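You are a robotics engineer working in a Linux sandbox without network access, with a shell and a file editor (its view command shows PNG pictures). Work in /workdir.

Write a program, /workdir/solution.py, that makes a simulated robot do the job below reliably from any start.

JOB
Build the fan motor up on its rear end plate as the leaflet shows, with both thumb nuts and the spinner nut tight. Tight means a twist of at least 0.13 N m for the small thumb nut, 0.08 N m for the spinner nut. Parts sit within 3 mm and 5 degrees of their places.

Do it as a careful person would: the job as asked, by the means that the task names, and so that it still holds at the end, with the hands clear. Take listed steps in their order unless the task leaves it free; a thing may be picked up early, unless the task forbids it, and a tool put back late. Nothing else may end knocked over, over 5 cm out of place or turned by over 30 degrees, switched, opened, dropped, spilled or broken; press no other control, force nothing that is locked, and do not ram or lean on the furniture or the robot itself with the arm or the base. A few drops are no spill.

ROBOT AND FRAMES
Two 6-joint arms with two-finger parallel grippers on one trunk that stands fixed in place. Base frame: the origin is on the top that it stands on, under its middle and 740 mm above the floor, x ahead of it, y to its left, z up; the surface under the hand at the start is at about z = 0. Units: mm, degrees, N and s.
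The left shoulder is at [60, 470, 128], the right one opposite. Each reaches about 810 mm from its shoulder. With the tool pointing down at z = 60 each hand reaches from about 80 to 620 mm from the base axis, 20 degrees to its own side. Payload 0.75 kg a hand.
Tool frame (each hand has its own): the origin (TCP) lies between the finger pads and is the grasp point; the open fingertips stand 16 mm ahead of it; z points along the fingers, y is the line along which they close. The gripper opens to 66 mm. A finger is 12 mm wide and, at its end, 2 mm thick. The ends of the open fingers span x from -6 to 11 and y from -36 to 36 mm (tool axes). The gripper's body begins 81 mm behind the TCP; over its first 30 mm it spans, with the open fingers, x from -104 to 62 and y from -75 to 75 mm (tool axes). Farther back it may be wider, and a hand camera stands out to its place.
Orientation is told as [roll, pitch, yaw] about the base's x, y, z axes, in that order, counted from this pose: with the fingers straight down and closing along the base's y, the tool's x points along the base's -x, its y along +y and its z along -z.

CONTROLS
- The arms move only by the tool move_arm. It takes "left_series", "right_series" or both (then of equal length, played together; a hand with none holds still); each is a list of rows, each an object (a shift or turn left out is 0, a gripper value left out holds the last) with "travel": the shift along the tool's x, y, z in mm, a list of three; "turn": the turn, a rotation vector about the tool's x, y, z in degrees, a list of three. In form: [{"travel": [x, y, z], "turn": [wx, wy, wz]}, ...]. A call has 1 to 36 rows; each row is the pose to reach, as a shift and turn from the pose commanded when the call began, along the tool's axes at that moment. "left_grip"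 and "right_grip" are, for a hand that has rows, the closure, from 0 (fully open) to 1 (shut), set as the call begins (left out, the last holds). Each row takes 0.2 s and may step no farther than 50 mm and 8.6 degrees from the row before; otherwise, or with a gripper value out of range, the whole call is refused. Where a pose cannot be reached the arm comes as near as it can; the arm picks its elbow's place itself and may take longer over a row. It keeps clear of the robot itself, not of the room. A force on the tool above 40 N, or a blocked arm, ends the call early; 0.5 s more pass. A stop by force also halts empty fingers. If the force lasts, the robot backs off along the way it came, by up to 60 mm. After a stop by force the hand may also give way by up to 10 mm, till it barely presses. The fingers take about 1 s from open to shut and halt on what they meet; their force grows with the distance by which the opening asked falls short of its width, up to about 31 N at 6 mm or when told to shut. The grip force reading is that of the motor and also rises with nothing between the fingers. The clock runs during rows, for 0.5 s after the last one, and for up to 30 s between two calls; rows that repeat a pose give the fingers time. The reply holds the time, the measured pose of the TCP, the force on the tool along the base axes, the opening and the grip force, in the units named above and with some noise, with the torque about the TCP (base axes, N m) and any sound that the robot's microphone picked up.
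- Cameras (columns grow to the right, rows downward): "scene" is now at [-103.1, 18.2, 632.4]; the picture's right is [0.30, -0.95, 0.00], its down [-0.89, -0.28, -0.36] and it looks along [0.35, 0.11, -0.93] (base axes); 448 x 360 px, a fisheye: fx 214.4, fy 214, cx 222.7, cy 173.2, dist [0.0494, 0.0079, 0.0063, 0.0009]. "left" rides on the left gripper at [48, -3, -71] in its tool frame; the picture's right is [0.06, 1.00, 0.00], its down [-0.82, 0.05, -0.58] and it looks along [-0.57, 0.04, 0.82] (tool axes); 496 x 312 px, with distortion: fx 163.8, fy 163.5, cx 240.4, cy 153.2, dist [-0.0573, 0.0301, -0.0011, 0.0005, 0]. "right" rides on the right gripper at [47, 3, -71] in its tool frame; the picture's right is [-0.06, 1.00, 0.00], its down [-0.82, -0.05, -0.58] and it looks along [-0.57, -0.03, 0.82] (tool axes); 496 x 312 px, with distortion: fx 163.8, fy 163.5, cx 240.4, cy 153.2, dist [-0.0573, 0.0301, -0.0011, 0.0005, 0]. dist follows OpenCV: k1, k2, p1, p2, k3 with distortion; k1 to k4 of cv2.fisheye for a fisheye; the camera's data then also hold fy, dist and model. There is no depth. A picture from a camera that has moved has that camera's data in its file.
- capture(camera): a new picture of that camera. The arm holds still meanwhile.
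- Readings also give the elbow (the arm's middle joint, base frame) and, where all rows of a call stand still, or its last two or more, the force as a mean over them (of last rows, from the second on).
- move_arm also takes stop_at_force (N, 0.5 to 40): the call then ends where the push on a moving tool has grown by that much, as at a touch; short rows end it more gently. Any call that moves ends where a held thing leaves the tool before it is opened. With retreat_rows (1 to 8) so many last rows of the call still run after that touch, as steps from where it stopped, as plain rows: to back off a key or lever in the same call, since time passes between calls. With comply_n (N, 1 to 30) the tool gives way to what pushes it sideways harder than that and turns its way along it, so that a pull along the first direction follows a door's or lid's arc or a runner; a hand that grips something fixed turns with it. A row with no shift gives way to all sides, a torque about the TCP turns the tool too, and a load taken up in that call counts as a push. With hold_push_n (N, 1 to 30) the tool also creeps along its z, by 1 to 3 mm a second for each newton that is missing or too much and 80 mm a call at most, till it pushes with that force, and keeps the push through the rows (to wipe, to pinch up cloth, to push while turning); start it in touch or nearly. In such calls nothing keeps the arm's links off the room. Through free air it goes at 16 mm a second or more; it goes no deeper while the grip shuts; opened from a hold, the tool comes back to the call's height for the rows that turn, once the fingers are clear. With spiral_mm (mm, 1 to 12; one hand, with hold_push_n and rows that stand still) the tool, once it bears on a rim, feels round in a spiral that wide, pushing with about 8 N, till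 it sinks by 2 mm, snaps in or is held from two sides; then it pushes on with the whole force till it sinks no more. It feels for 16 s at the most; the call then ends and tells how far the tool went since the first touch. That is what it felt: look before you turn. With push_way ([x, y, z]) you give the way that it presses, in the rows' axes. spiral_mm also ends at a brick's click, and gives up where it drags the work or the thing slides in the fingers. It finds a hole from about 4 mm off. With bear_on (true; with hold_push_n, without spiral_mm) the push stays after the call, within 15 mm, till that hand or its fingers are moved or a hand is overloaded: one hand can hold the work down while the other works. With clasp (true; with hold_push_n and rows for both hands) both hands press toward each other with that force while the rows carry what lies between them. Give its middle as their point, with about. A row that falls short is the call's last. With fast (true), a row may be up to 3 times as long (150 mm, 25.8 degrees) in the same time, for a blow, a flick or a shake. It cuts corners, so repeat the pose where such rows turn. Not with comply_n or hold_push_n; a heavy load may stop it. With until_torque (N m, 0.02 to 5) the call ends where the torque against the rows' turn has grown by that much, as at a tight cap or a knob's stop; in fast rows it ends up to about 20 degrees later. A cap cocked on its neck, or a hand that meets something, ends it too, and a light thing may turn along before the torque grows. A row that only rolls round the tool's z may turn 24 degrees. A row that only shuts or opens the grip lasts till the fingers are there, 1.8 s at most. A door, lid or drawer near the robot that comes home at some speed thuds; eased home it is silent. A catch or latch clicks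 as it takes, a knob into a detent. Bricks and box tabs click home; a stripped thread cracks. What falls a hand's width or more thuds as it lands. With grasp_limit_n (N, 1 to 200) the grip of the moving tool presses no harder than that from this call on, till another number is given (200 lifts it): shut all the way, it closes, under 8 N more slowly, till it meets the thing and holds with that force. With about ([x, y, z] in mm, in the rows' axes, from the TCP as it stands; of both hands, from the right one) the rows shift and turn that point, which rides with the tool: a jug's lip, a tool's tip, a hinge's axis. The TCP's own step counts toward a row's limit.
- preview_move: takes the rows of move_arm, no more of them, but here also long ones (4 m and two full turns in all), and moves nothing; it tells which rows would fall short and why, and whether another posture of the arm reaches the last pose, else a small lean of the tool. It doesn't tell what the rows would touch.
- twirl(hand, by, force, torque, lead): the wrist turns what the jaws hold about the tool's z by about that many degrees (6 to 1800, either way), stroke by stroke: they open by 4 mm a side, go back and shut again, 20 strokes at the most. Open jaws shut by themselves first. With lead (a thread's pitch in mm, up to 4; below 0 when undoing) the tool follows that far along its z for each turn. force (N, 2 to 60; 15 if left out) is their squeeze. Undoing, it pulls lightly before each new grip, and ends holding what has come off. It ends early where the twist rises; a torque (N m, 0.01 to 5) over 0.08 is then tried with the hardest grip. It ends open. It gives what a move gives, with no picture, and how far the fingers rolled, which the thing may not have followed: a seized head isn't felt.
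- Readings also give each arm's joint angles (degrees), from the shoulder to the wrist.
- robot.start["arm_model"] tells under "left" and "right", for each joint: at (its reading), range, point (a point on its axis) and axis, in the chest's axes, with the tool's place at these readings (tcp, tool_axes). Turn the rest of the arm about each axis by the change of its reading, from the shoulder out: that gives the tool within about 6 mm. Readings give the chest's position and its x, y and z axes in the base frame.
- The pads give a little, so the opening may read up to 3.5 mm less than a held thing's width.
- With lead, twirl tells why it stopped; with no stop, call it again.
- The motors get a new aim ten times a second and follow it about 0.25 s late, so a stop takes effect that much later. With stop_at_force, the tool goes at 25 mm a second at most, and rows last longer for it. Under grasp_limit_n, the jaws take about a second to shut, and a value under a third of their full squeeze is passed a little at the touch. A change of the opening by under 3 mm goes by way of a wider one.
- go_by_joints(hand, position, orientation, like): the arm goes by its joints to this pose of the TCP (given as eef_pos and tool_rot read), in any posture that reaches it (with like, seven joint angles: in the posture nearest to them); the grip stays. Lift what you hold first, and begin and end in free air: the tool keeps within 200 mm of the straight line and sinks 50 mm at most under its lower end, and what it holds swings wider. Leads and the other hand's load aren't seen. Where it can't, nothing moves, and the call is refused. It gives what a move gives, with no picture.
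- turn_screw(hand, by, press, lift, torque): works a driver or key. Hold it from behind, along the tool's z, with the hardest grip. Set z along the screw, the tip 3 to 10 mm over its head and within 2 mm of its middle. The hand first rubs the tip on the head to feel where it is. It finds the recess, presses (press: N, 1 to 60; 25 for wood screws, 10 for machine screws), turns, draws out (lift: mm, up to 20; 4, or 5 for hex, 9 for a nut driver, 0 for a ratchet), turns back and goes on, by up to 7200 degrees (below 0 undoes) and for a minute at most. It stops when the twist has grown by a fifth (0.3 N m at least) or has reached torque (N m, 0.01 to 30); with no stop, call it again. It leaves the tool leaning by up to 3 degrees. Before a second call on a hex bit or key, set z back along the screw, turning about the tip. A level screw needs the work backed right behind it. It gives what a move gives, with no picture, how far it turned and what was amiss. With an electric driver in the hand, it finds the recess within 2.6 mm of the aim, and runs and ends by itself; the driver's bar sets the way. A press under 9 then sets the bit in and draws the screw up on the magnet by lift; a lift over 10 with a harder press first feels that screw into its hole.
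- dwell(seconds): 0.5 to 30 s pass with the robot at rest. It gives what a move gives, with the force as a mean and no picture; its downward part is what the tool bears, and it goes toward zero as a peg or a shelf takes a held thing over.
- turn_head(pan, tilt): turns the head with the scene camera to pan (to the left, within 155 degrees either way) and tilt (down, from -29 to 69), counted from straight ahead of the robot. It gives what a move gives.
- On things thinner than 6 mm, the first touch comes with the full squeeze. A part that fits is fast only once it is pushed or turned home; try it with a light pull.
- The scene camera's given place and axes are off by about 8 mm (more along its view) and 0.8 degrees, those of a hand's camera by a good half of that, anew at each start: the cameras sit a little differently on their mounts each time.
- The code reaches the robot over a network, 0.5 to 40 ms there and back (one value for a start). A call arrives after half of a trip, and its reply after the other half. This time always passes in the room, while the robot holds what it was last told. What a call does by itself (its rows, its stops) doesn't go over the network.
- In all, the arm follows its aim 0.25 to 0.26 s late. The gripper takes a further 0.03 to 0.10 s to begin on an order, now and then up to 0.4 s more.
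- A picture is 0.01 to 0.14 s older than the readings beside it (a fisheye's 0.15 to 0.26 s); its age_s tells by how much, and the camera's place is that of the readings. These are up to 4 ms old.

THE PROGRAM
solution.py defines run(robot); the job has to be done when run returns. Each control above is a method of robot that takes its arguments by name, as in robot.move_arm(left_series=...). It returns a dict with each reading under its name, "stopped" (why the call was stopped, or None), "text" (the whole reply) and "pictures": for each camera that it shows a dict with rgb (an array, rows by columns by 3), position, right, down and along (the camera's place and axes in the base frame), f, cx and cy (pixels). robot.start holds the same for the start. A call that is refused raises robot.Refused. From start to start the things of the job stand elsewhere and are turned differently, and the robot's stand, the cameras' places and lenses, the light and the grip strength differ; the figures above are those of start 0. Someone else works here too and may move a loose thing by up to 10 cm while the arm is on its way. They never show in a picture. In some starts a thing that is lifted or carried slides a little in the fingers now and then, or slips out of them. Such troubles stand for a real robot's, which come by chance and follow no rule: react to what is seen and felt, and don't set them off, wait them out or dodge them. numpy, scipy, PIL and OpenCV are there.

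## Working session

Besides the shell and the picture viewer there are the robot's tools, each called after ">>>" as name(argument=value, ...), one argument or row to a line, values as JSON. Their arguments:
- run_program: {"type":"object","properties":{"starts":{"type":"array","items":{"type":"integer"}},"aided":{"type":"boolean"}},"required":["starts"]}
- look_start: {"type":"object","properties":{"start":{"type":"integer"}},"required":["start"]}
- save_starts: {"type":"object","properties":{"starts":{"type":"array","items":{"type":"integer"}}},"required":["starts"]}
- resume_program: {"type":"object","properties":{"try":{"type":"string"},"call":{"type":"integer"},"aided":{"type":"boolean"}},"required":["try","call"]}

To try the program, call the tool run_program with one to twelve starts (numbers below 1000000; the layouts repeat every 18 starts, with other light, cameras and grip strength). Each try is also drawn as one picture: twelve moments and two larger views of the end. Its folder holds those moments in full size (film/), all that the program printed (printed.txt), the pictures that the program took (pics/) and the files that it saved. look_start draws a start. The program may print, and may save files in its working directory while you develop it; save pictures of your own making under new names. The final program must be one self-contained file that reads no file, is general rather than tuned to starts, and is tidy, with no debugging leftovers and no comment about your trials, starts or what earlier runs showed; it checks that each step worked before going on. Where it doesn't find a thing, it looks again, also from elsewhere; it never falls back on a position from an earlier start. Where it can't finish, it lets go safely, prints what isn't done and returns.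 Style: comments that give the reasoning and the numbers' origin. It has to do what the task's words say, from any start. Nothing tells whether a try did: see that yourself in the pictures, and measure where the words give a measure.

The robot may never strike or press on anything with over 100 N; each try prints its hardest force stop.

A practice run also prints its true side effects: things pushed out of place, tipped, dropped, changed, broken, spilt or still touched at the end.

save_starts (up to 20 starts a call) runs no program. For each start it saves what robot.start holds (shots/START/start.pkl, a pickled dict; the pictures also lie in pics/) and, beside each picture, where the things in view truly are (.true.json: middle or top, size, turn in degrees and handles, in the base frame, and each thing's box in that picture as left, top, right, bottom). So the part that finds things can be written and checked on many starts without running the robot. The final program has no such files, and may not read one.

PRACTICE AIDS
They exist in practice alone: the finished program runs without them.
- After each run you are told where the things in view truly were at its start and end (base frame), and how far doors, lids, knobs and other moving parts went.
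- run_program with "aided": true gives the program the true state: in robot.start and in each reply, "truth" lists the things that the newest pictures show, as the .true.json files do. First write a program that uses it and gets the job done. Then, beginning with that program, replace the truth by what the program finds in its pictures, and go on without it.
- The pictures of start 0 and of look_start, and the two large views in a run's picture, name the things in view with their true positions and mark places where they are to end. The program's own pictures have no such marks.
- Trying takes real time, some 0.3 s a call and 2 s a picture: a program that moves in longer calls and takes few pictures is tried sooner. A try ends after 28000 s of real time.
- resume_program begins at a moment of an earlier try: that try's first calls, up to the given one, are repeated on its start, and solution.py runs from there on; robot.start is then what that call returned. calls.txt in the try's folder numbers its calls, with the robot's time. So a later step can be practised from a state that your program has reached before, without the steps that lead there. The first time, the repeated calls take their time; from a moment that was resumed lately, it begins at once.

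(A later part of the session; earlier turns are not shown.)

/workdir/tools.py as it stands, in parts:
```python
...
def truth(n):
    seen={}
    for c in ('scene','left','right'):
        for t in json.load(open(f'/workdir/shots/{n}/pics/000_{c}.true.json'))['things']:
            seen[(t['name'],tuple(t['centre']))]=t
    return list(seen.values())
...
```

```bash
cd /workdir && cat src/h_arm.py src/i_room.py src/j_find.py
```

```text
# ---------------------------------------------------------------------- arms

# Friction holds each joint back by about this much (degrees) on its way.
SLACK = np.array([0.27, 0.55, 0.45, 0.3, 0.12, 0.27])
STRAIGHTEST = 26.0          # the elbow's reading; at 11 degrees the arm is stretched out


class Trouble(Exception):
    """A step did not work."""


class Arm:
    """Moves one arm by the true pose of its fingertips, making up for friction and sag."""

    def __init__(self, robot, side):
        self.robot, self.side, self.errors = robot, side, Errors(side)
        self.lead = np.zeros(6)         # how far each joint's command is ahead of the joint
        self.read(robot.start)

    def read(self, reply):
        roll, pitch, yaw = reply[self.side + "_tool_rot"]
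        self.q = inverse(self.side, np.array(reply[self.side + "_eef_pos"]), tool_axes(yaw, pitch, roll))
        position, self.axes = self.errors.tool(self.q)
        self.tip = position + self.axes @ TIP
        self.opening = reply[self.side + "_grip_width"]
        self.reply = reply
        return reply

    def joints(self, tip, axes):
        return self.errors.joints(tip - axes @ TIP, axes)

    def reaches(self, tip, axes):
        """Whether the pose can be had with the elbow still bent and the wrist clear of its stops."""
        q = self.joints(tip, axes)
        return STRAIGHTEST < q[2] < 168 and abs(q[3]) < 80 and 15 < q[4] < 122 and abs(q[5]) < 165

    def leaned(self, tip, axes):
        """These axes, leaning away from the shoulder as far as it takes to reach the point."""
        outward = (tip - shoulder(self.side)) * [1, 1, 0]
        hinge = np.cross(outward, UP) / np.linalg.norm(outward)
        for angle in range(0, 42, 2):
            if self.joints(tip, turn(angle * hinge) @ axes)[2] > STRAIGHTEST:
                break
        return turn(angle * hinge) @ axes

    def command(self, q, lead):
        """The commanded pose that leaves the joints at q; the shoulder and elbow sag by half a degree."""
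        return forward(self.side, q + lead - np.array([0, 0.45, 0.45, 0, 0, 0]) * gravity(self.side, q))

    def rows(self, poses):
        start, start_axes = self.command(self.q, self.lead)
        return [{"travel": ((position - start) @ start_axes).tolist(),
                 "turn": (turn_between(start_axes, axes) @ start_axes).tolist()} for position, axes in poses]

    def send(self, rows, opening=None, **options):
        options[self.side + "_series"] = rows
        if opening is not None:
            options[self.side + "_grip"] = float(np.clip(1 - opening / FULL_OPENING, 0, 1))
        return self.read(self.robot.move_arm(**options))

    def follow(self, path, **options):
        """Goes through a list of joint angles, each joint's command leading by its friction."""
        for first in range(0, len(path), 36):
            lead, start, last, poses = self.lead, self.q, self.q, []
            for q in path[first:first + 36]:
                lead, last = np.where(abs(q - last) > 0.03, np.sign(q - last) * SLACK, lead), q
                poses.append(self.command(q, lead))
            self.send(self.rows(poses), **options)
            if self.reply["stopped"]:
                self.lead = np.zeros(6)
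                break
            # Where a joint stops is partly chance, so only half of its miss is put down to the command.
            blame = np.where(abs(last - start) > 0.3, 0.5, 0)
            self.lead = np.clip(lead - (1 - blame) * (self.q - last), -2 * SLACK, 2 * SLACK)
        return self.reply

    def path(self, poses, step=35.0):
        """Joint angles along straight lines through the poses (tip, axes), a row apart."""
        path, tip, axes = [], self.tip, self.axes
        for next_tip, next_axes in poses:
            turning = turn_between(axes, next_axes)
            if abs(turning[2]) > 60:
                # The wrist has stops, so a wide turn goes the way that its joint can.
                rolled = (self.joints(next_tip, next_axes) - self.joints(tip, axes))[5] * SIGN[self.side]
                if rolled * turning[2] < 0:
                    turning = turning * (1 - 360 / np.linalg.norm(turning))
            count = int(max(1, np.ceil(np.linalg.norm(next_tip - tip) / step), np.ceil(np.linalg.norm(turning) / 6.5)))
            path += [self.joints(tip + (next_tip - tip) * i / count, turn(turning * i / count) @ axes)
                     for i in range(1, count + 1)]
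            tip, axes = next_tip, next_axes
        return path

    def go(self, *poses, step=35.0, rest=1, **options):
        path = self.path(poses, step)
        return self.follow(path + path[-1:] * rest, **options)

    def rest(self, rows=2, **options):
        return self.send([{"travel": [0, 0, 0]}] * rows, **options)

    def settle(self, tip, axes, tolerance=0.7, tries=5, rise=7.0):
        """Comes down onto a pose. Joints that stick cannot be nudged, so a miss means a new approach."""
        goal = self.joints(tip, axes)
        above = self.joints(tip + rise * UP, axes)
        way = np.where([0, 1, 1, 0, 1, 0], np.sign(goal - above), 1)
        # Joints that the descent does not move are backed off by enough to take up their slack.
        above = goal - way * np.maximum(abs(goal - above), [0.2, 0.4, 0.4, 0.6, 0.4, 0.8])
        for attempt in range(tries):
            poses = [self.command(above, -way * SLACK)] * 2
            poses += [self.command(goal + (above - goal) * left, way * SLACK) for left in (0.75, 0.5, 0.25, 0, 0)]
            self.send(self.rows(poses))
            self.lead = way * SLACK - (self.q - goal) * (0.5 if attempt else 0.3)
            off = self.tip - tip
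            if np.hypot(off[0], off[1]) < tolerance and abs(off[2]) < 2 * tolerance:
                break
        return off

    def press(self, newtons, distance=0.0, **options):
        """Sinks straight down till the tool bears on something with that force, or for about that distance."""
        start, axes = self.command(self.q, self.lead)
        way = (self.command(self.joints(self.tip - 30 * UP, self.axes), self.lead)[0] - start) @ axes
        # Through free air it goes 3 mm a row.
        self.rest(int(np.clip(distance / 3 + 2, 2, 36)), hold_push_n=newtons,
                  push_way=(way / np.linalg.norm(way)).tolist(), **options)
        return self.reply

    def look(self):
        picture = self.robot.capture(camera=self.side)["pictures"][self.side]
        return View(picture, self.errors, self.q, self.opening)


# ---------------------------------------------------------------- clearances

def box(x, y, z):
    return hull(np.array([(a, b, c) for a in x for b in y for c in z], float))


# The hand's outline, counted from the middle between the fingertips. A finger (y from its pad) is
# measured from pictures; the body is as the robot's data give it.
FINGER = hull(np.array([(x, y, z) for xs, ys, z in [((-6, 6), (0, 2), 0.5), ((-18, 13), (3, 18), -35),
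                                                    ((-28, 26), (5, 28), -58), ((-28, 26), (5, 28), -96)]
                        for x in xs for y in ys], float))
BODY = [box((-30, 26), (-76, 76), (-150, -88)), box((-108, 0), (-30, 30), (-160, -94)),
        box((20, 66), (-15, 15), (-105, -88)), box((41, 66), (-15, 15), (-105, -70)),
        box((-40, 40), (-40, 40), (-260, -120))]


def clearance(tip, axes, opening, cloud):
    """How near the hand comes to a cloud of points (below 0: it would hit one)."""
    local = (cloud - tip) @ axes
    local = local[(abs(local[:, :2]) < 150).all(1) & (local[:, 2] < 40)]
    if not len(local):
        return 40.0
    mirrored = np.c_[local[:, 0], abs(local[:, 1]) - opening / 2, local[:, 2]]
    return min(40.0, *[(points @ normals.T - offsets).max(1).min()
                       for points, (normals, offsets) in [(mirrored, FINGER)] + [(local, body) for body in BODY]])


def post(x, y, radius, top):
    return np.vstack([circle((x, y), radius, z, 10.0)[:, :3] for z in np.arange(top, 0, -15.0)])


# The robot's own mast and the feet of its arms.
OWN_PARTS = np.vstack([post(0, 0, 48, 45), post(0, 0, 30, 450)] + [post(60, y, 105, 30) for y in (-470, 470)]
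                      + [post(60, y, 60, 170) for y in (-470, 470)])


# ------------------------------------------------------------ finding things

CELL = 1.25         # mm for each cell of a map of the table


class Patch:
    """A rectangle of the table, as a grid of cells, and what a set of views shows of it."""

    def __init__(self, views, low, high):
        self.views, self.low = views, np.array(low, float)
        self.size = np.int32(np.ceil((np.array(high) - low) / CELL / 8)) * 8
        self._edges = {}

    def place(self, cells):
        return self.low + np.array(cells) * CELL

    def flattened(self, view, height):
        """The view's picture laid on a level: its cells, their colours, and how finely the view shows each."""
        reach = 1.3 * (view.position[2] - height)
        first, last = (np.int32(np.clip((view.position[:2] + way * reach - self.low) / CELL / 8, 0, self.size // 8)) * 8
                       for way in (-1, 1))
        if (last - first).min() < 16:
            return None
        xs, ys = (self.low[i] + (np.arange(first[i], last[i], 4) + 1.5) * CELL for i in (0, 1))
        points = np.stack(np.broadcast_arrays(xs[:, None], ys, height), axis=-1)
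        pixels = cv2.resize(np.float32(view.project(points)), None, fx=4, fy=4)
        ranges = np.linalg.norm(points - view.position, axis=-1)
        fineness = (view.position[2] - height) * view.matrix[0, 0] / ranges**2 * (ranges < 1.6 * reach / 1.3)
        free = cv2.erode(cv2.remap(view.free(), pixels, None, cv2.INTER_NEAREST), np.ones((5, 5), np.uint8))
        return ((slice(first[0], last[0]), slice(first[1], last[1])),
                cv2.remap(np.float32(view.rgb), pixels, None, cv2.INTER_CUBIC),
                cv2.resize(np.float32(fineness), None, fx=4, fy=4) * (free > 0))

    def edges(self, height):
        """Edges that the views agree on at a level, as complex numbers: their size tells how clear an
        edge is (up to 1), their angle is twice that of its normal."""
        if height not in self._edges:
            total, weights = np.zeros(self.size, np.complex64), np.full(self.size, 0.02, np.float32)
            for cells, rgb, fineness in filter(None, (self.flattened(view, height) for view in self.views)):
                gx, gy = (cv2.Scharr(rgb, -1, *order, scale=1 / 32) for order in ((0, 1), (1, 0)))
                mean = np.full((1, 3), 1 / 3, np.float32)
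                edge = cv2.transform(gx * gx - gy * gy, mean) + 2j * cv2.transform(gx * gy, mean)
                contrast = np.sqrt(abs(edge)) + 1e-3
                total[cells] += edge / (contrast * (contrast + 6 * CELL * fineness)) * fineness**3
                weights[cells] += fineness**3
            self._edges[height] = total / weights
        return self._edges[height]

    def rings(self, height, diameters, count):
        """The places where these concentric circles fit best at a level, with their scores."""
        half = int(max(diameters) / 2 / CELL) + 3
        offsets = (np.arange(-half, half + 1)[:, None] + 1j * np.arange(-half, half + 1)) * CELL
        band = sum(np.exp(-((abs(offsets) - diameter / 2) / 0.8)**2) / diameter**0.5 for diameter in diameters)
        kernel, edges = band / band.sum() * np.exp(2j * np.angle(offsets)), self.edges(height)
        score = sum(cv2.filter2D(np.ascontiguousarray(part(edges)), -1, np.float32(part(kernel)))
                    for part in (np.real, np.imag))
        peaks = np.argwhere((score == cv2.dilate(score, np.ones((9, 9), np.uint8))) & (score > 0.05))
        peaks = peaks[np.argsort(-score[tuple(peaks.T)])[:count]]
        return [(self.place(peak), score[tuple(peak)]) for peak in peaks]


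def nearest_views(views, thing, count):
    """The views that show the thing's top from nearest."""
    rim = circle(CENTRE, 12, thing.kind.rings[0], 10.0)[:, :3] @ thing.axes.T + thing.position
    showing = [view for view in views if view.shows(rim).all()]
    return sorted(showing, key=lambda view: np.linalg.norm(view.position - rim[0]))[:count]


def colour_misfit(thing, views):
    """How many of its kind's spreads the thing's colour is off."""
    diameter, height = thing.kind.paint
    points = circle(CENTRE, diameter / 2, height, 2.0)[:, :3] @ thing.axes.T + thing.position
    # 8 grey levels are added, so that the grain in dark things does not make a colour.
    red, green, blue = np.median([np.log((sample(view.rgb, view.project(points)).mean(0) + 8) / (view.table_colour() + 8))
                                  for view in views], axis=0)
    colour = np.array([red - green, blue - green, (red + green + blue) / 3])
    return np.linalg.norm((colour - thing.kind.colour) / thing.kind.colour_spread)


def covers(thing, point, margin=0.0):
    """Whether the point lies over or under the thing."""
    local = (np.r_[point[:2], thing.position[2]] - thing.position) @ thing.axes
    return any((solid.normals[:-2] @ local < solid.offsets[:-2] + margin).all()
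               for solid in thing.shape if isinstance(solid, Prism))


def settle_on_edges(thing, views, others):
    """Fits a thing that is known to within a few millimetres. Returns it with the share of edges found."""
    kind, lean = thing.kind, 0
    if kind.square:
        thing = search(thing, views[:3], 2, [(0, 0, yaw) for yaw in range(0, 90, 6)], others)[0]
    if kind is PLATE:
        # It is wide and flat, and may lie aslant on other things.
        leans = [(x, y, 0) for x in range(-21, 22, 7) for y in range(-21, 22, 7) if np.hypot(x, y) < 23]
        thing, lean = search(thing, views[:4], 3, leans, others, range(-6, 7, 2))[0], 4
    if kind.square or kind is FIXTURE:
        yaws = (0, 90) if kind.square else range(-6, 7, 2)
        thing = fit(thing, views, [2, 2, 1.5, lean, lean, 4], others, reaches=(2, 1.5))[0]
        thing = search(thing, views, 1, [(0, 0, yaw) for yaw in yaws], others)[0]
    return fit(thing, views, [2, 2, 1.5, lean, lean, 3], others, reaches=(1.5, 1, 1))


def find(patch, kind, count, others):
    """The things of a kind that a patch shows, clear of the others: the best ones, up to that count."""
    candidates = []
    for foot in kind.feet:
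        level, diameters = kind.rings
        for place, _ in patch.rings(foot + level, diameters, 30 if kind.width < 20 else 8):
            thing = Thing(kind, (*place, foot))
            views = nearest_views(patch.views, thing, 6)
            if len(views) < 2 or any(covers(other, place) for other in others) or colour_misfit(thing, views) > 4:
                continue
            thing, share = settle_on_edges(thing, views, others)
            # Real parts have half their edges or more; a colour one spread off weighs like a few percent of them.
            candidates.append((share - 0.03 * colour_misfit(thing, views)**2, thing))
    found = []
    for merit, thing in sorted(candidates, key=lambda candidate: -candidate[0]):
        thing.merit = merit
        if merit > 0.2 and not any(covers(other, thing.position) for other in found):
            found.append(thing)
    return found[:count + 1]
```

```bash
cd /workdir; echo ------; cat dev.py mk.py ed.py t5.py; echo ------; cat exp/common.py exp/survey.py
```

```text
------
import glob,pickle,json,sys,time
for _f in sorted(glob.glob('/workdir/src/*.py')): exec(compile(open(_f).read(),_f,'exec'))
from tools import truth,start,plot,sheet
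np.set_printoptions(precision=2,suppress=True,linewidth=200)
def oldviews(files,errors):
    V=[]
    for f in files:
        for l in pickle.load(open(f,'rb')):
            s=l.get('side','left')
            if l['pic'] and s!='scene':
                r=l['r']; o=r[s+'_tool_rot']; v=View(l['pic'],errors[s],inverse(s,np.array(r[s+'_eef_pos']),tool_axes(o[2],o[1],o[0])),r[s+'_grip_width']); v.tag=l['tag']; V.append(v)
    return V
def level(v,centre,z,half,res=0.25):
    g=np.arange(-half,half,res); P=np.stack(np.broadcast_arrays(centre[0]-g[:,None],centre[1]-g[None,:],z),-1)
    return sample(v.rgb,v.project(P),cv2.INTER_CUBIC)
def draw(v,pts,k=5,box=None,gamma=.75):
    uv=v.project(pts) if pts.shape[-1]==3 else pts
    if box is None:
        c=(uv.min(0)+uv.max(0))/2; h=max((uv.max(0)-uv.min(0)).max()/2+8,15); box=(c[0]-h,c[1]-h,2*h,2*h); k=k/(2*h) if k>20 else k
    M=np.array([[k,0,-box[0]*k],[0,k,-box[1]*k]],float)
    im=cv2.warpAffine((255*(v.rgb/255.)**gamma).astype(np.uint8),M,(int(round(box[2]*k)),int(round(box[3]*k))),flags=cv2.INTER_CUBIC)
    for p in (uv-box[:2])*k: cv2.circle(im,tuple(int(x) for x in np.round(p*8)),7,(0,255,0),-1,cv2.LINE_AA,3)
    return im
def newlog(path,errors=None):
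    if errors is None:
        E=pickle.load(open('/workdir/exp/err1.pkl','rb')); errors={s:Errors(s,E[s]) for s in E}
    out=[]
    for e in pickle.load(open(path,'rb')):
        if len(e)==5: v=View(e[1],errors[e[2]],e[3],e[4]); v.tag=e[0]; v.fit=None; out.append(v)
        elif e[0]=='fit': out[-1].fit=e[1]
    return out
def crop(v,p,h,size=400,pts=None):
    c=v.project(np.array([p],float))[0]; d=np.linalg.norm(v.position-p); r=h*164/d*1.15
    return cv2.resize(draw(v,np.zeros((0,2)) if pts is None else pts,size/(2*r),(c[0]-r,c[1]-r,2*r,2*r)),(size,size))
STARTS=[0,1,2,4,6,9,10,12,13,14,16,17]
COUNT={k:{BEARING:2,SLEEVE:4,WASHER:2,NUT:2}.get(k,1) for k in KINDS}
def survey(n):
    E,pts=pickle.load(open(f'/workdir/exp/cal{n}.pkl','rb')); err={s:Errors(s,E[s]) for s in E}
    return newlog(f'/workdir/runs/017_start{n}/log.pkl',err),err,pts
KIND={"motor bearing":BEARING,"stud sleeve":SLEEVE,"wound stator":STATOR,"motor rotor":ROTOR,"shaft spacer":SPACER,"front end plate":PLATE,"fibre washer":WASHER,"small thumb nut":NUT,"drive collar":COLLAR,"fan impeller":IMPELLER,"spinner nut":SPINNER}
EXTRA={0:[('spinner',197,-98)],4:[('sleeve',341,278)],6:[('nut',159,-141)],9:[('washer',458,283),('washer',421,282)],10:[('sleeve',288,350),('washer',381,343),('washer',347,333)],12:[('bearing',96,210),('bearing',74,162),('sleeve',512,305),('spacer',169,288)],13:[('sleeve',168,-87),('spacer',89,233),('nut',137,34)],17:[('washer',371,300),('nut',109,41)],1:[('spinner',113,-5)]}
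def parts(n): return [(KIND[t['name']],*t['centre'][:2]) for t in truth(n) if t['name'] in KIND]+[(globals()[k.upper()],x,y) for k,x,y in EXTRA.get(n,[])]
import sys,glob
# usage: mk.py extra.py ...  -> solution.py = src/* + extras
s=''.join(open(f).read() for f in sorted(glob.glob('/workdir/src/*.py')))
for f in sys.argv[1:]: s+='\n\n'+open(f).read()
open('/workdir/solution.py','w').write(s); compile(s,'solution.py','exec')
def sub(f,a,b,n=1):
    s=open(f).read(); assert a in s,(f,a); assert n==0 or s.count(a)==n,(f,a,s.count(a)); open(f,'w').write(s.replace(a,b))
from dev import *
n=int(sys.argv[1]); err={s:Errors(s) for s in SIGN}
V=newlog(f'runs/017_start{n}/log.pkl',err); t=time.time(); C=Calibration(V,err); t1=time.time(); T=parts(n)
p=Patch(V,(-40,-440),(620,600)); F=[]; line_=[]
for k in KINDS:
    f=find(p,k,COUNT[k],F); F+=f[:COUNT[k]]
    line_.append(k.name[-6:]+':'+','.join(('' if any(x[0] is k and np.linalg.norm(th.position[:2]-x[1:])<14 for x in T) or k is FIXTURE else '?(%d,%d,%d)'%tuple(th.position))+('[%d]' if i>=COUNT[k] else '%d')%(100*th.merit) for i,th in enumerate(f))+('MISSING' if len(f)<COUNT[k] else ''))
t2=time.time(); z0=[th.position[2] for th in F]; C.add_landmarks([th for th in F if th.kind is not PLATE]); t3=time.time()
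F=[fit(th,nearest_views(V,th,8),[5,5,4]+[2*(th.kind is PLATE)]*2+[2],reaches=(4,3,2,1.5,1,1))[0] for th in F]
print(n,'t %.0f %.0f %.0f'%(t1-t,t2-t1,t3-t2),*line_,'\n   z',np.round([th.position[2]-(min(th.kind.feet,key=lambda f:abs(f-th.position[2])) if th.kind is not PLATE else 0) for th in F],1),'plate tilt %.1f yaw %.1f'%(F[4].tilt(),F[4].yaw()),'fix',F[0].position,'%.1f'%F[0].yaw())
pickle.dump(({s:err[s].values for s in err},C.points),open(f'exp/cal{n}.pkl','wb'))
pickle.dump([(th.kind.name,th.position,th.axes) for th in F],open(f'exp/found{n}.pkl','wb'))
------
import pickle, time
np.set_printoptions(precision=2,suppress=True,linewidth=200)
ERR1={'left': [-0.9138, 0.309, -0.0714, 0.5229, 2.4393, 4.0868, 0.0214, -0.3843, -0.0928, -0.1342, -1.4177, 0.9905, 4.8846, -0.0401, -0.5148, -0.0583], 'right': [0.0051, -1.0436, 0.4822, 1.9595, -1.9431, 2.5599, 0.3528, 0.229, 0.0604, 0.6742, 1.0668, -0.6168, -0.4501, 0.2531, 0.3473, 0.0382]}
LOG=[]
def shot(a,tag):
    v=a.look(); LOG.append((tag,v)); return v
def dump():
    pickle.dump([(t,dict(rgb=v.rgb,f=v.matrix[0,0],fy=v.matrix[1,1],cx=v.matrix[0,2],cy=v.matrix[1,2],dist=v.dist),v.side,v.q,v.opening) if isinstance(v,View) else (t,v) for t,v in LOG],open('log.pkl','wb'))
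def arms1(robot):
    L,R=Arm(robot,'left'),Arm(robot,'right')
    for a in (L,R): a.errors.values=np.array(ERR1[a.side]); a.read(robot.start)
    return L,R
def P(*a): return np.array(a,float)
def say(a,tag):
    r=a.reply; s=a.side
    print(tag,'tip',a.tip,'rot',turn_between(tool_axes(round(np.degrees(np.arctan2(-a.axes[0,1],a.axes[1,1])))),a.axes)[:2],'F',r[s+'_force'],'w',a.opening,r[s+'_grip_force'],'t',r['time'],r['stopped'] or '')
FIX1=Thing(SHAPES['fixture'],(308.43,83.15,30.8),about_z(0.95))
def height(kind): return max(getattr(s,'top',23.3) for s in SHAPES[kind])
def world(a,h): return Thing(h.shape,a.tip+a.axes@h.position,a.axes@h.axes)
def inhand(a,t): return Thing(t.shape,(t.position-a.tip)@a.axes,a.axes.T@t.axes)
def check(a,h,tag='held',others=()):
    v=shot(a,tag); t,sh=fit(world(a,h),[v],[2,.7,.7,1,3,3],frame=a.axes,others=others); h2=inhand(a,t); LOG.append(('fit',(t.position,t.axes)))
    print(tag,'in hand',h2.position,'moved',h2.position-h.position,'tilt',turn_between(h.axes,h2.axes),'share %.2f'%sh); return h2
def pick(a,kind,p,yaw,gz,width,force=200,pyaw=0,high=175,margin=16):
    A=tool_axes(yaw); p=P(*p); H=height(kind); t=Thing(SHAPES[kind],p,about_z(pyaw))
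    a.go((P(*a.tip[:2],max(high,a.tip[2])),a.axes),(P(*p[:2],high),A),(p+P(0,0,H+20),A),opening=min(66,width+30),rest=3)
    v=shot(a,'before '+kind); t,sc=search(t,[v],8); t,sh=fit(t,[v],[2,2,.3,0,0,3]); print(kind,t.position,t.yaw(),'score %.2f share %.2f'%(sc,sh))
    off=a.settle(t.at(z=H+3),A); a.go((t.at(z=gz),A),step=5,opening=min(66,width+margin)); print('off',off,a.tip-t.at(z=gz))
    a.rest(1,opening=0,grasp_limit_n=force); say(a,'shut'); h=inhand(a,t); h.position[1]=0
    a.go((a.tip+P(0,0,25),A),step=8,rest=2); say(a,'lifted')
    return check(a,h)
def put(a,h,p,A): return p-A@h.position
def watch(R):
    R.go((P(300,-200,200),tool_axes(90)),(P(308,-50,110),tool_axes(90,-50)),rest=3)
SURVEY = [(260, 440, 200, 0, 0, 0), (380, 420, 190, 0, 8, 0), (380, 280, 175, 0, 0, 10), (380, 140, 190, 0, 5, -10),
          (360, 20, 175, 0, 0, 0), (270, 20, 190, 0, 10, 0), (270, 160, 175, 0, 15, 0), (270, 300, 190, 0, -12, 0),
          (150, 250, 175, 0, 10, 0), (150, 130, 190, 0, 0, 12), (160, 20, 175, 0, 8, 0),
          (170, 60, 175, -60, 0, 0), (290, 30, 175, -90, 0, 0), (330, 150, 180, -100, 10, 0), (340, 290, 190, -90, 0, -12),
          (300, 410, 175, -120, 0, 0), (200, 240, 175, -170, 0, 0),
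          (180, 130, 180, 80, 0, 0), (310, 70, 175, 70, 0, 0), (330, 230, 180, 90, 10, 0), (300, 370, 175, 90, 0, 12)]
def run(robot):
    A={s:Arm(robot,s) for s in('left','right')}
    def park(a): a.go((P(250,420*SIGN[a.side],230),tool_axes(0)),step=42)
    F=open('log.txt','w')
    try:
        park(A['right'])
        for s,a in A.items():
            k=SIGN[s]
            for x,y,z,yaw,pitch,roll in SURVEY:
                if s=='right' and y>400: continue
                tip=P(x,k*y,z); ax=a.leaned(tip,about_z(k*yaw)@tool_axes(0,pitch,k*roll))
                a.go((tip,ax),step=42,rest=2); shot(a,'survey'); print(s,(x,y,yaw),a.tip-tip,turn_between(ax,a.axes),a.q,a.reply['time'],a.reply['stopped'] or '',file=F)
            park(a)
    finally: dump(); F.close()
```

```bash
cd /workdir && cat exp/manip.py exp/t.py; cat tools.py; ls runs | tail -30; ls exp; ls shots
```

```text
GRASP={'bearing':(22,3.8),'sleeve':(12,10),'stator':(58,15),'rotor':(7,82),'spacer':(14,6),'plate':(58,2.5),'washer':(14.5,-1.5),'nut':(16.5,6),'collar':(18,2.5),'impeller':(28,17),'spinner':(23.5,3.5)}
def travel(a,tip,axes,high=175,**kw):
    p0=P(*a.tip[:2],max(high,a.tip[2])); p1=P(*tip[:2],high); low=P(*a.tip[:2],a.tip[2]+25); poses=[]
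    if a.tip[2]<high-25 and a.reaches(low,a.axes): poses.append((low,a.axes))
    poses+=[(p0,a.leaned(p0,a.axes)),(p1,a.leaned(p1,axes)),(tip,a.leaned(tip,axes))]
    a.go(*poses,rest=2,**kw)
def check(a,h,tag='held',others=()):
    v=shot(a,tag); t,sh=fit(h.out_of(a.tip,a.axes),[v],[.6,.5,.15,.5,.7,2],frame=a.axes,others=others); h2=t.within(a.tip,a.axes); LOG.append(('fit',(t.position,t.axes)))
    print(tag,'in hand',h2.position,'moved',h2.position-h.position,'tilt',turn_between(h.axes,h2.axes),'share %.2f'%sh); return h2
def pick(a,kind,p,yaw,pyaw=0,tilt=(0,0,0),high=175):
    width,gz=GRASP[kind]; p=P(*p); H=height(kind); t=Thing(SHAPES[kind],p,turn(tilt)@about_z(pyaw)); square=kind in('stator','plate')
    travel(a,p+P(0,0,H+22),tool_axes(yaw),high,opening=min(66,width+36))
    v=shot(a,'before '+kind); t,sc=search(t,[v],8); t,sh=fit(t,[v],[2,2,.3,0,0,3] if kind!='plate' else [2,2,1,3,3,3]); print('\n'+kind,t.position,t.yaw(),'score %.2f share %.2f'%(sc,sh)); LOG.append(('fit',(t.position,t.axes)))
    if sc<.3: raise Trouble('gone')
    A=t.axes@tool_axes(90*round((yaw-t.yaw())/90)) if square else tool_axes(yaw)
    t0=t
    if kind in('nut','spinner'): t=Thing(t.shape,t.position+A@[2.2,0,0],t.axes)
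    a.go((t.at(z=H+4),a.leaned(t.at(z=H+4),A)),opening=min(66,width+16),rest=2); a.settle(t.at(z=min(H+3,gz+15)),A,1.0); a.go((t.at(z=gz+1),A),step=5); off=a.tip-t.at(z=gz)
    if np.abs(off).max()>.8: off=a.settle(t.at(z=gz),A,.6,rise=5)
    a.rest(1,opening=0); say(a,'shut'); h=t0.within(a.tip,a.axes); h.position[1]=0.45 if a.side=='left' else 0
    up=a.tip+P(0,0,20); a.go((up,a.leaned(up,A)),step=7,rest=2); say(a,'lifted')
    return check(a,h)
def setdown(a,kind,h,p,yaw,high=175):
    A=tool_axes(yaw); travel(a,put(a,h,P(*p)+P(0,0,12),A),A,high); a.settle(put(a,h,P(*p)+P(0,0,4),A),A,1.5); a.press(2,8); say(a,'down'); t=h.out_of(a.tip,a.axes); print('foot',t.position,'tilt',t.tilt())
    a.rest(3,opening=GRASP[kind][0]+16); a.lead=0*SLACK; up=P(*a.tip[:2],height(kind)+15); a.go((up,a.leaned(up,A)),step=12); return t.position
def place(a,kind,h,at,seat,entry,yaw,watcher=None,high=175,release=True):
    goal=FIX1.at(*at,seat); top=FIX1.at(*at,entry); A=tool_axes(yaw)
    if kind in('stator','plate'):
        A=min((FIX1.axes@about_z(k)@h.axes.T for k in (0,180)),key=lambda M:np.linalg.norm(turn_between(M,A)))
    elif kind=='rotor': A=turn(np.degrees(np.cross(A@h.axes[:,2],UP)))@A
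    travel(a,put(a,h,top+P(0,0,12),A),A,high); h2=check(a,h,'over')
    for attempt in range(3):
        a.settle(put(a,h2,top+P(0,0,4),A),A); print('foot',h2.out_of(a.tip,a.axes).position-top)
        if watcher: shot(watcher,'side '+kind)
        if not release: return h2,A
        while True:
            z=a.tip[2]; left=h.out_of(a.tip,a.axes).position[2]-goal[2]; a.press(3,left+3); say(a,'press'); f=h.out_of(a.tip,a.axes).position-goal; print('foot-goal',f)
            if f[2]<1.5 or z-a.tip[2]<2: break
        if f[2]>2:
            a.press(6,spiral_mm=3); say(a,'spiral'); f=h.out_of(a.tip,a.axes).position-goal; print('foot-goal',f)
        check(a,h,'seated')
        if watcher: shot(watcher,'side '+kind)
        if f[2]<4: break
        a.lead=0*SLACK; a.go((put(a,h2,top+P(0,0,10),A),A),step=8)
    a.rest(3,opening=min(66,GRASP[kind][0]+10)); a.lead=0*SLACK; a.go((P(*a.tip[:2],max(125,a.tip[2]+30,top[2]+25)),A),step=15,rest=2); shot(a,'after '+kind)
def extra(a): return ' | '.join(l for l in a.reply['text'].split('\n') if not l.startswith(('left_','right_','chest','head','time','left joints','right joints')))
def strokes(a,axis,width,yaw,half,count,grip=12,torque=.1,push=3,watcher=None):
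    def pose(y): A=tool_axes(y); return axis+A@[2.8,0,0],A
    a.rest(2,opening=width+7); a.lead=0*SLACK; a.go(pose(yaw+half),rest=2); out=[]
    for n in range(count):
        a.rest(1,opening=0,grasp_limit_n=grip); w=a.opening; q0=a.q[5]; m0=a.reply['left_moment'][2]
        rows=[{'turn':[0,0,2*half*f]} for f in (1/3,2/3,1,1)]
        a.send(rows,until_torque=torque,**({'hold_push_n':3} if n<push else {})); stopped=a.reply['stopped']
        out.append('%d:%.0f m%.2f'%(n,q0-a.q[5],a.reply['left_moment'][2]))
        if n%8==0 or stopped: print(n,'w',w,'off',a.tip-pose(yaw-half)[0],a.reply['left_force'],'t',a.reply['time'],extra(a))
        if stopped and n>3: break
        a.rest(1,opening=width+7); a.lead=np.r_[a.lead[:5]*(n>=push),0]
        q=a.joints(*pose(yaw+half)); keep=a.q.copy()
        if np.abs(a.errors.tool(keep)[0]-a.errors.tool(q)[0]).max()>1.3: a.go(pose(yaw+half),rest=1)
        else:
            d=q[5]-a.q[5]; a.send([{'turn':[0,0,-d*f]} for f in (1/3,2/3,1,1)])
        if n%8==0 and watcher: shot(watcher,'side stroke'); shot(a,'stroke')
    print(' '.join(out))
def tighten(a,limit,n):
    a.rest(1,opening=0,grasp_limit_n=limit); q0=a.q[5]; out=[]
    for i in range(n):
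        a.send([{'turn':[0,0,3]}]*3); out.append('%.1f:%.2f%s'%(q0-a.q[5],a.reply['left_moment'][2],extra(a)))
    print('tighten',limit,a.reply['left_grip_force'],' '.join(out))
def gap(v,centre,z):
    an=np.radians(np.arange(0,360,2.)); pts=np.c_[centre[0]+50*np.cos(an),centre[1]+50*np.sin(an),0*an+z]; ok=v.shows(pts)
    c=sample(v.rgb,v.project(pts)).astype(float); teal=(c[:,1]>c[:,0]*1.15)*1.
    return np.degrees(np.angle((np.exp(5j*an)*(teal[ok].mean()-teal))[ok].sum()))/5
def run(robot):
    L,R=arms1(robot); S=STUDS; C=(0,0)
    def ferry(kind,p,to,yaw=0):
        travel(L,P(300,300,175),tool_axes(0)); R.go((P(300,-150,175),tool_axes(60)))
        p=setdown(R,kind,pick(R,kind,p,yaw),to,60); travel(R,P(250,-200,175),tool_axes(60)); return p
    try:
        place(L,'bearing',pick(L,'bearing',(253.5,193,17.5),12),C,0,3,-45)
        place(L,'rotor',pick(L,'rotor',(169.2,173.8,1),0),C,-8.5,8,-45,high=205)
        place(L,'collar',pick(L,'collar',ferry('collar',(183.6,-144.7,1),(150,50,1)),-45),C,80,118.5,-45)
        place(L,'impeller',pick(L,'impeller',ferry('impeller',(393.3,-86.5,1),(150,55,1)),-45),C,89,118.5,-45)
        h,A=place(L,'spinner',pick(L,'spinner',(112.6,-4.6,1),-90),C,112,118.5,90,release=False); L.press(3,10); say(L,'spinner on'); print(h.out_of(L.tip,L.axes).position-FIX1.position)
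        g=gap(shot(L,'gap'),FIX1.position,130); g=-80+wrap(g+80,72); print('gap',g)
        out=about_z(g)[:,0]; AR=about_z(g+180)@tool_axes(0,-62); tip=FIX1.at(z=95)+48*out
        R.go((P(330,-200,200),tool_axes(g+180)),(tip-70*AR[:,2],AR),opening=0,rest=2); shot(R,'side block'); print(R.q)
        R.go((tip,AR),step=10,rest=2); say(R,'block'); shot(R,'side block'); shot(L,'blocked')
        for n in range(14):
            q0=L.q[5]; L.send([{'turn':[0,0,24*i]} for i in range(1,13)]+[{'turn':[0,0,288]}],until_torque=.12,**({'hold_push_n':3} if n==0 else {})); d=q0-L.q[5]; st=L.reply['stopped']
            v=shot(L,'stroke'); t,sh=fit(Thing(SHAPES['spinner'],FIX1.at(z=114)),[v],[.3,.3,3,0,0,0])
            print(n,'%.0f'%d,'m',L.reply['left_moment'][2],'tip',L.tip-FIX1.position,'z %.2f'%(t.position[2]-30.8),'RF',R.read(L.reply)['right_force'],'t',L.reply['time'],extra(L))
            if st: break
            L.send([{'turn':[0,0,0]}]*3+[{'turn':[0,0,-d*i/12]} for i in range(1,13)],opening=32); L.rest(1,opening=0,grasp_limit_n=20)
        L.send([{'turn':[0,0,0]}]*3+[{'turn':[0,0,-min(d,150)*i/8]} for i in range(1,9)],opening=32); tighten(L,200,40); shot(L,'tight')
        L.rest(3,opening=40); L.lead=0*SLACK; L.go((L.tip+P(0,0,50),L.axes),step=15); shot(L,'end'); R.read(L.reply); R.go((tip-70*AR[:,2],AR),opening=None,step=15); R.rest(4,opening=66); shot(R,'side end')
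    finally: dump()
import pickle, json, numpy as np, cv2
def start(n): return pickle.load(open(f'/workdir/shots/{n}/start.pkl','rb'))
def truth(n):
    seen={}
    for c in ('scene','left','right'):
        for t in json.load(open(f'/workdir/shots/{n}/pics/000_{c}.true.json'))['things']:
            seen[(t['name'],tuple(t['centre']))]=t
    return list(seen.values())
def up(rgb,k,name):
    cv2.imwrite(name,cv2.resize(rgb[...,::-1],None,fx=k,fy=k,interpolation=cv2.INTER_CUBIC))
from scipy.spatial.transform import Rotation as Rot
def camR(p): return np.array([p['right'],p['down'],p['along']],float).T
def KD(p):
    return np.array([[p['f'],0,p['cx']],[0,p['fy'],p['cy']],[0,0,1.]]), np.array(p['dist'],float)
def ray(p,uv):
    K,D=KD(p); uv=np.array(uv,float).reshape(-1,1,2)
    n=(cv2.fisheye.undistortPoints(uv,K,D) if p['model']=='fisheye' else cv2.undistortPoints(uv,K,D)).reshape(-1,2)
    d=np.c_[n,np.ones(len(n))]@camR(p).T
    return d/np.linalg.norm(d,axis=1,keepdims=True)
def onplane(p,uv,z=0):
    d=ray(p,uv); c=np.array(p['position'],float)
    return c+d*((z-c[2])/d[:,2])[:,None]
def proj(p,X):
    K,D=KD(p); X=(np.array(X,float).reshape(-1,3)-p['position'])@camR(p)
    if p['model']=='fisheye': return cv2.fisheye.projectPoints(X.reshape(-1,1,3),np.zeros(3),np.zeros(3),K,D)[0].reshape(-1,2)
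    return cv2.projectPoints(X,np.zeros(3),np.zeros(3),K,D)[0].reshape(-1,2)
def plot(series,name,W=1400,H=260):
    """series: list of (title, [y arrays])"""
    out=[]
    for title,ys in series:
        im=np.full((H,W,3),255,np.uint8); lo=min(np.nanmin(y) for y in ys); hi=max(np.nanmax(y) for y in ys)+1e-9
        n=max(len(y) for y in ys)
        for k,y in enumerate(ys):
            pts=np.c_[50+np.arange(len(y))*(W-60)/max(n-1,1),H-10-(np.array(y)-lo)/(hi-lo)*(H-30)].astype(np.int32)
            col=[(200,0,0),(0,0,220),(0,150,0),(0,140,200),(150,0,150),(0,0,0)][k%6]
            cv2.polylines(im,[pts],False,col,1,cv2.LINE_AA)
            if n<300:
                for q in pts: cv2.circle(im,tuple(map(int,q)),2,col,-1)
        cv2.putText(im,f'{title} [{lo:.2f},{hi:.2f}]',(60,14),0,0.5,(0,0,0),1); im[-1]=0; out.append(im)
    cv2.imwrite(name,np.vstack(out))
def sheet(ims,cols,k,name):
    ims=[cv2.resize(np.ascontiguousarray(i[...,::-1]),None,fx=k,fy=k,interpolation=cv2.INTER_CUBIC) for i in ims]
    while len(ims)%cols: ims.append(np.zeros_like(ims[0]))
    cv2.imwrite(name,np.vstack([np.hstack(ims[i:i+cols]) for i in range(0,len(ims),cols)]))
002_start1
003_start1
004_start1
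005_start1
005_start2
005_start5
006_start1
007_start1
008_start1
009_start1
010_start1
011_start1
012_start1
013_start1
014_start1
015_start1
016_start1
017_start0
017_start1
017_start10
017_start12
017_start13
017_start14
017_start16
017_start17
017_start2
017_start4
017_start6
017_start9
arm1.py
ba1.pkl
base.py
cal0.pkl
cal1.pkl
cal10.pkl
cal12.pkl
cal13.pkl
cal14.pkl
cal16.pkl
cal17.pkl
cal2.pkl
cal4.pkl
cal6.pkl
cal9.pkl
cand0.pkl
cand1.pkl
cand10.pkl
cand12.pkl
cand13.pkl
cand14.pkl
cand16.pkl
cand17.pkl
cand2.pkl
cand4.pkl
cand6.pkl
cand9.pkl
common.py
err1.pkl
found0.pkl
found1.pkl
found10.pkl
found12.pkl
found2.pkl
found4.pkl
found6.pkl
found9.pkl
manip.py
survey.py
t.py
0
1
10
11
12
13
14
15
16
17
2
3
4
5
6
7
8
9
```

View /workdir/start0/pics/000_scene.png

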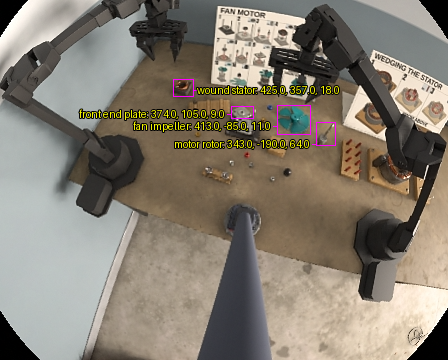

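```bash
cd /workdir && kill -- -$(cat /tmp/bash_jobs.1000/a3f6556022a9/pid) 2>/dev/null; ls runs/016_start1; tail -45 runs/016_start1/calls.txt | cut -c1-200; tail -30 runs/016_start1/printed.txt | cut -c1-400
```

```text
calls.txt
film
film.png
log.pkl
pics
printed.txt
solution.py
161 283.9 s move_arm
162 285.0 s move_arm
163 286.1 s move_arm
164 287.3 s move_arm
165 288.4 s move_arm
166 289.5 s move_arm
167 290.6 s move_arm
168 291.8 s move_arm
169 292.9 s move_arm
170 294.1 s move_arm
171 295.2 s move_arm
172 296.3 s move_arm
173 297.4 s move_arm
174 298.6 s move_arm
175 299.7 s move_arm
176 300.8 s move_arm
177 302.0 s move_arm
178 303.1 s move_arm
179 304.2 s move_arm
180 305.4 s move_arm
181 306.5 s move_arm
182 307.6 s move_arm
183 308.7 s move_arm
184 309.9 s move_arm
185 311.0 s move_arm
186 312.1 s move_arm
187 313.3 s move_arm
188 314.4 s move_arm
189 315.5 s move_arm
190 316.7 s move_arm
191 317.8 s move_arm
192 318.9 s move_arm
193 320.0 s move_arm
194 321.2 s move_arm
195 322.3 s move_arm
196 323.4 s move_arm
197 324.6 s move_arm
198 325.7 s move_arm
199 325.7 s capture
200 327.1 s move_arm
201 328.6 s move_arm
202 328.6 s capture
203 330.4 s move_arm
204 332.5 s move_arm
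205 332.5 s capture
down tip [148.95  54.45  21.64] rot [-0.44  0.11] F [-0.3, -4.6, 1.0] w 28.6 30.9 t 200.0 
foot [148.53  53.75   6.39] tilt 2.215685312721677

impeller [148.55  52.88   6.46] 0.0021475573611550755 score 0.62 share 0.49
shut tip [147.83  53.1   23.88] rot [0.01 0.11] F [1.7, -2.4, 5.2] w 28.7 31.7 t 215.3 
lifted tip [147.81  53.85  43.38] rot [0.07 0.04] F [0.5, -1.4, -4.0] w 28.7 31.0 t 216.9 
held in hand [-0.35  0.63 17.41] moved [ 0.35  0.18 -0.  ] tilt [ 0.13  0.3  -0.03] share 0.35
over in hand [-0.31  1.16 17.42] moved [0.04 0.52 0.  ] tilt [-0.35 -0.38 -0.01] share 0.36
foot [0.63 0.31 2.66]
press tip [307.49  81.22 154.94] rot [-0.75 -0.43] F [2.0, -5.2, 3.6] w 28.7 30.7 t 229.1 
foot-goal [-0.12 -1.95 17.73]
press tip [307.32  81.2  153.92] rot [-0.83 -0.49] F [3.8, -4.7, 4.4] w 28.7 30.9 t 231.2 
foot-goal [-0.27 -2.   16.71]
spiral tip [305.61  78.87 136.97] rot [-1.82 -0.57] F [-0.3, -2.1, 4.1] w 28.7 30.7 t 236.1 stopped in row 2 (left hand): it sank and bears again, or is held from two sides; the commanded pose is now the measured one
foot-goal [-1.95 -4.63 -0.23]
seated in hand [-0.52  1.41 17.42] moved [-0.17  0.77  0.01] tilt [-0.14  0.07  0.01] share 0.48

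spinner [111.01  -6.83   1.2 ] 0.0003627401460013981 score 0.66 share 0.75
shut tip [109.95  -3.95   4.26] rot [0.04 0.17] F [0.1, 2.5, 2.2] w 22.6 30.7 t 253.9 
lifted tip [112.24  -4.27  22.11] rot [-0.02 -0.42] F [0.2, 0.2, -2.3] w 22.6 31.4 t 255.4 
held in hand [-2.92  0.54  3.07] moved [-0.04  0.09  0.01] tilt [-0.03 -0.16  0.  ] share 0.60
over in hand [-2.88  0.44  3.11] moved [ 0.04 -0.1   0.04] tilt [ 0.04 -0.37  0.02] share 0.49
foot [-0.36 -0.18  5.03]
spinner on tip [309.01  78.14 151.69] rot [-0.47  0.14] F [2.0, -3.0, 10.5] w 22.8 31.1 t 266.9 
[  0.14  -2.15 117.76]
gap -76.24535952517049
[  39.65   18.26   98.6    70.61   58.11 -106.96]
block tip [319.73  36.41 124.08] rot [59.93 15.03] F [-4.2, -7.5, 0.7] w 0.4 21.7 t 273.6 
0 144 m -0.06 tip [  2.55   5.55 120.68] z 112.22 RF [-0.8, 0.4, 0.5] t 276.6 stopped in row 8 (left hand): the torque grew by the amount asked; the commanded pose is now the measured one
tighten 200 31.0 2.6:0.06 5.3:0.07 8.4:0.03 11.3:0.07 14.6:0.07 17.5:0.06 20.7:0.04 23.5:0.07 26.8:0.08 29.7:0.11 32.4:0.04 35.5:0.10 38.4:0.06 41.6:0.12 44.3:0.06 47.7:0.06 50.6:0.07 53.3:0.06 56.3:0.08 59.4:0.05 62.3:0.07 65.6:0.07 68.5:0.12 71.4:0.13 74.4:0.09 77.7:0.09 80.3:0.05 83.3:0.11 86.6:0.07 89.4:0.09 92.3:0.08 95.7:0.06 98.2:0.04 101.6:0.06 104.5:0.08 107.7:0.10 110.3:0.07 113.6:0.08 1
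```

```bash
cd /workdir && python -c "
from tools import *
for t in truth(1): print(t)
"; cat shots/1/pics/000_left.true.json | head -c 1500
```

```text
{'name': 'motor bearing', 'centre': [256.0, 190.0, 21.0], 'size': [22.0, 22.0, 7.0], 'yaw': -78.0, 'tilt': 0, 'foot_top_z': [17.0, 24.0]}
{'name': 'motor bearing', 'centre': [246.0, 243.0, 21.0], 'size': [22.0, 22.0, 7.0], 'yaw': -78.0, 'tilt': 0, 'foot_top_z': [17.0, 24.0]}
{'name': 'stud sleeve', 'centre': [293.0, -113.0, 8.0], 'size': [12.0, 12.0, 16.0], 'yaw': 32.0, 'tilt': 0, 'foot_top_z': [0.0, 16.0], 'box': [401, 38, 417, 47]}
{'name': 'stud sleeve', 'centre': [303.0, 238.0, 8.0], 'size': [12.0, 12.0, 16.0], 'yaw': -110.0, 'tilt': 0, 'foot_top_z': [0.0, 16.0]}
{'name': 'stud sleeve', 'centre': [171.0, -12.0, 8.0], 'size': [12.0, 12.0, 16.0], 'yaw': 135.0, 'tilt': 0, 'foot_top_z': [0.0, 16.0], 'box': [582, -156, 648, -114]}
{'name': 'stud sleeve', 'centre': [403.0, 63.0, 8.0], 'size': [12.0, 12.0, 16.0], 'yaw': -2.0, 'tilt': 0, 'foot_top_z': [0.0, 16.0], 'box': [459, 83, 476, 91]}
{'name': 'wound stator', 'centre': [233.0, 408.0, 18.0], 'size': [58.0, 58.0, 36.0], 'yaw': 82.0, 'tilt': 0, 'foot_top_z': [0.0, 36.0]}
{'name': 'motor rotor', 'centre': [172.0, 173.0, 64.0], 'size': [30.0, 30.0, 127.0], 'yaw': -126.0, 'tilt': 0, 'foot_top_z': [0.0, 127.0]}
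{'name': 'shaft spacer', 'centre': [460.0, 46.0, 7.0], 'size': [14.0, 14.0, 13.0], 'yaw': 66.0, 'tilt': 0, 'foot_top_z': [0.0, 13.0], 'box': [433, 108, 445, 116]}
{'name': 'front end plate', 'centre': [244.0, 116.0, 9.0], 'size': [58.0, 58.0, 9.0], 'yaw': -172.0, 'tilt': 8, 'foot_top_z': [0.0, 18.0], 'box': [587, -158, 815, -12]}
{'name': 'fibre washer', 'centre': [449.0, 275.0, 18.0], 'size': [15.0, 15.0, 2.0], 'yaw': -118.0, 'tilt': 0, 'foot_top_z': [17.0, 20.0], 'box': [594, 83, 618, 92]}
{'name': 'fibre washer', 'centre': [418.0, 292.0, 18.0], 'size': [15.0, 15.0, 2.0], 'yaw': -118.0, 'tilt': 0, 'foot_top_z': [17.0, 20.0], 'box': [645, 56, 683, 71]}
{'name': 'drive collar', 'centre': [182.0, -146.0, 5.0], 'size': [18.0, 18.0, 9.0], 'yaw': 83.0, 'tilt': 0, 'foot_top_z': [0.0, 9.0], 'box': [420, -64, 447, -36]}
{'name': 'fan impeller', 'centre': [392.0, -91.0, 11.0], 'size': [120.0, 120.0, 22.0], 'yaw': 106.0, 'tilt': 0, 'foot_top_z': [0.0, 22.0], 'box': [368, 62, 428, 116]}
{'name': 'small thumb nut', 'centre': [236.0, 23.0, 7.0], 'size': [17.0, 17.0, 14.0], 'yaw': 53.0, 'tilt': 0, 'foot_top_z': [0.0, 14.0], 'box': [531, -54, 580, -22]}
{'name': 'small thumb nut', 'centre': [218.0, -117.0, 7.0], 'size': [17.0, 17.0, 14.0], 'yaw': -163.0, 'tilt': 0, 'foot_top_z': [0.0, 14.0], 'box': [424, -26, 449, -5]}
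{"time_s": 0.0, "things": [{"name": "motor bearing", "centre": [256.0, 190.0, 21.0], "size": [22.0, 22.0, 7.0], "yaw": -78.0, "tilt": 0, "foot_top_z": [17.0, 24.0], "box": [100, -20, 124, 7]}, {"name": "motor bearing", "centre": [246.0, 243.0, 21.0], "size": [22.0, 22.0, 7.0], "yaw": -78.0, "tilt": 0, "foot_top_z": [17.0, 24.0], "box": [143, -22, 162, 3]}, {"name": "stud sleeve", "centre": [293.0, -113.0, 8.0], "size": [12.0, 12.0, 16.0], "yaw": 32.0, "tilt": 0, "foot_top_z": [0.0, 16.0], "box": [-305, -110, -265, -81]}, {"name": "stud sleeve", "centre": [303.0, 238.0, 8.0], "size": [12.0, 12.0, 16.0], "yaw": -110.0, "tilt": 0, "foot_top_z": [0.0, 16.0], "box": [153, 39, 165, 48]}, {"name": "stud sleeve", "centre": [171.0, -12.0, 8.0], "size": [12.0, 12.0, 16.0], "yaw": 135.0, "tilt": 0, "foot_top_z": [0.0, 16.0]}, {"name": "stud sleeve", "centre": [403.0, 63.0, 8.0], "size": [12.0, 12.0, 16.0], "yaw": -2.0, "tilt": 0, "foot_top_z": [0.0, 16.0], "box": [60, 88, 76, 97]}, {"name": "wound stator", "centre": [233.0, 408.0, 18.0], "size": [58.0, 58.0, 36.0], "yaw": 82.0, "tilt": 0, "foot_top_z": [0.0, 36.0], "box": [248, -39, 303, 33]}, {"name": "motor rotor", "centre": [172.0, 173.0, 64.0], "size": [30.0, 30.0, 127.0], "yaw": -126.0, "tilt": 0, "foot_top_z": [0.0, 127.0]}, {"name": "shaft spacer", "centre": [460.0, 46.0, 7.0], "size": [14.0, 14.0, 13.0], "yaw": 66.0, "tilt": 0, "foot_top_z": [0.0, 13.0], "box": [66, 116, 79, 125]}, {"name": "front end plate", "centre": [244.0, 1
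```

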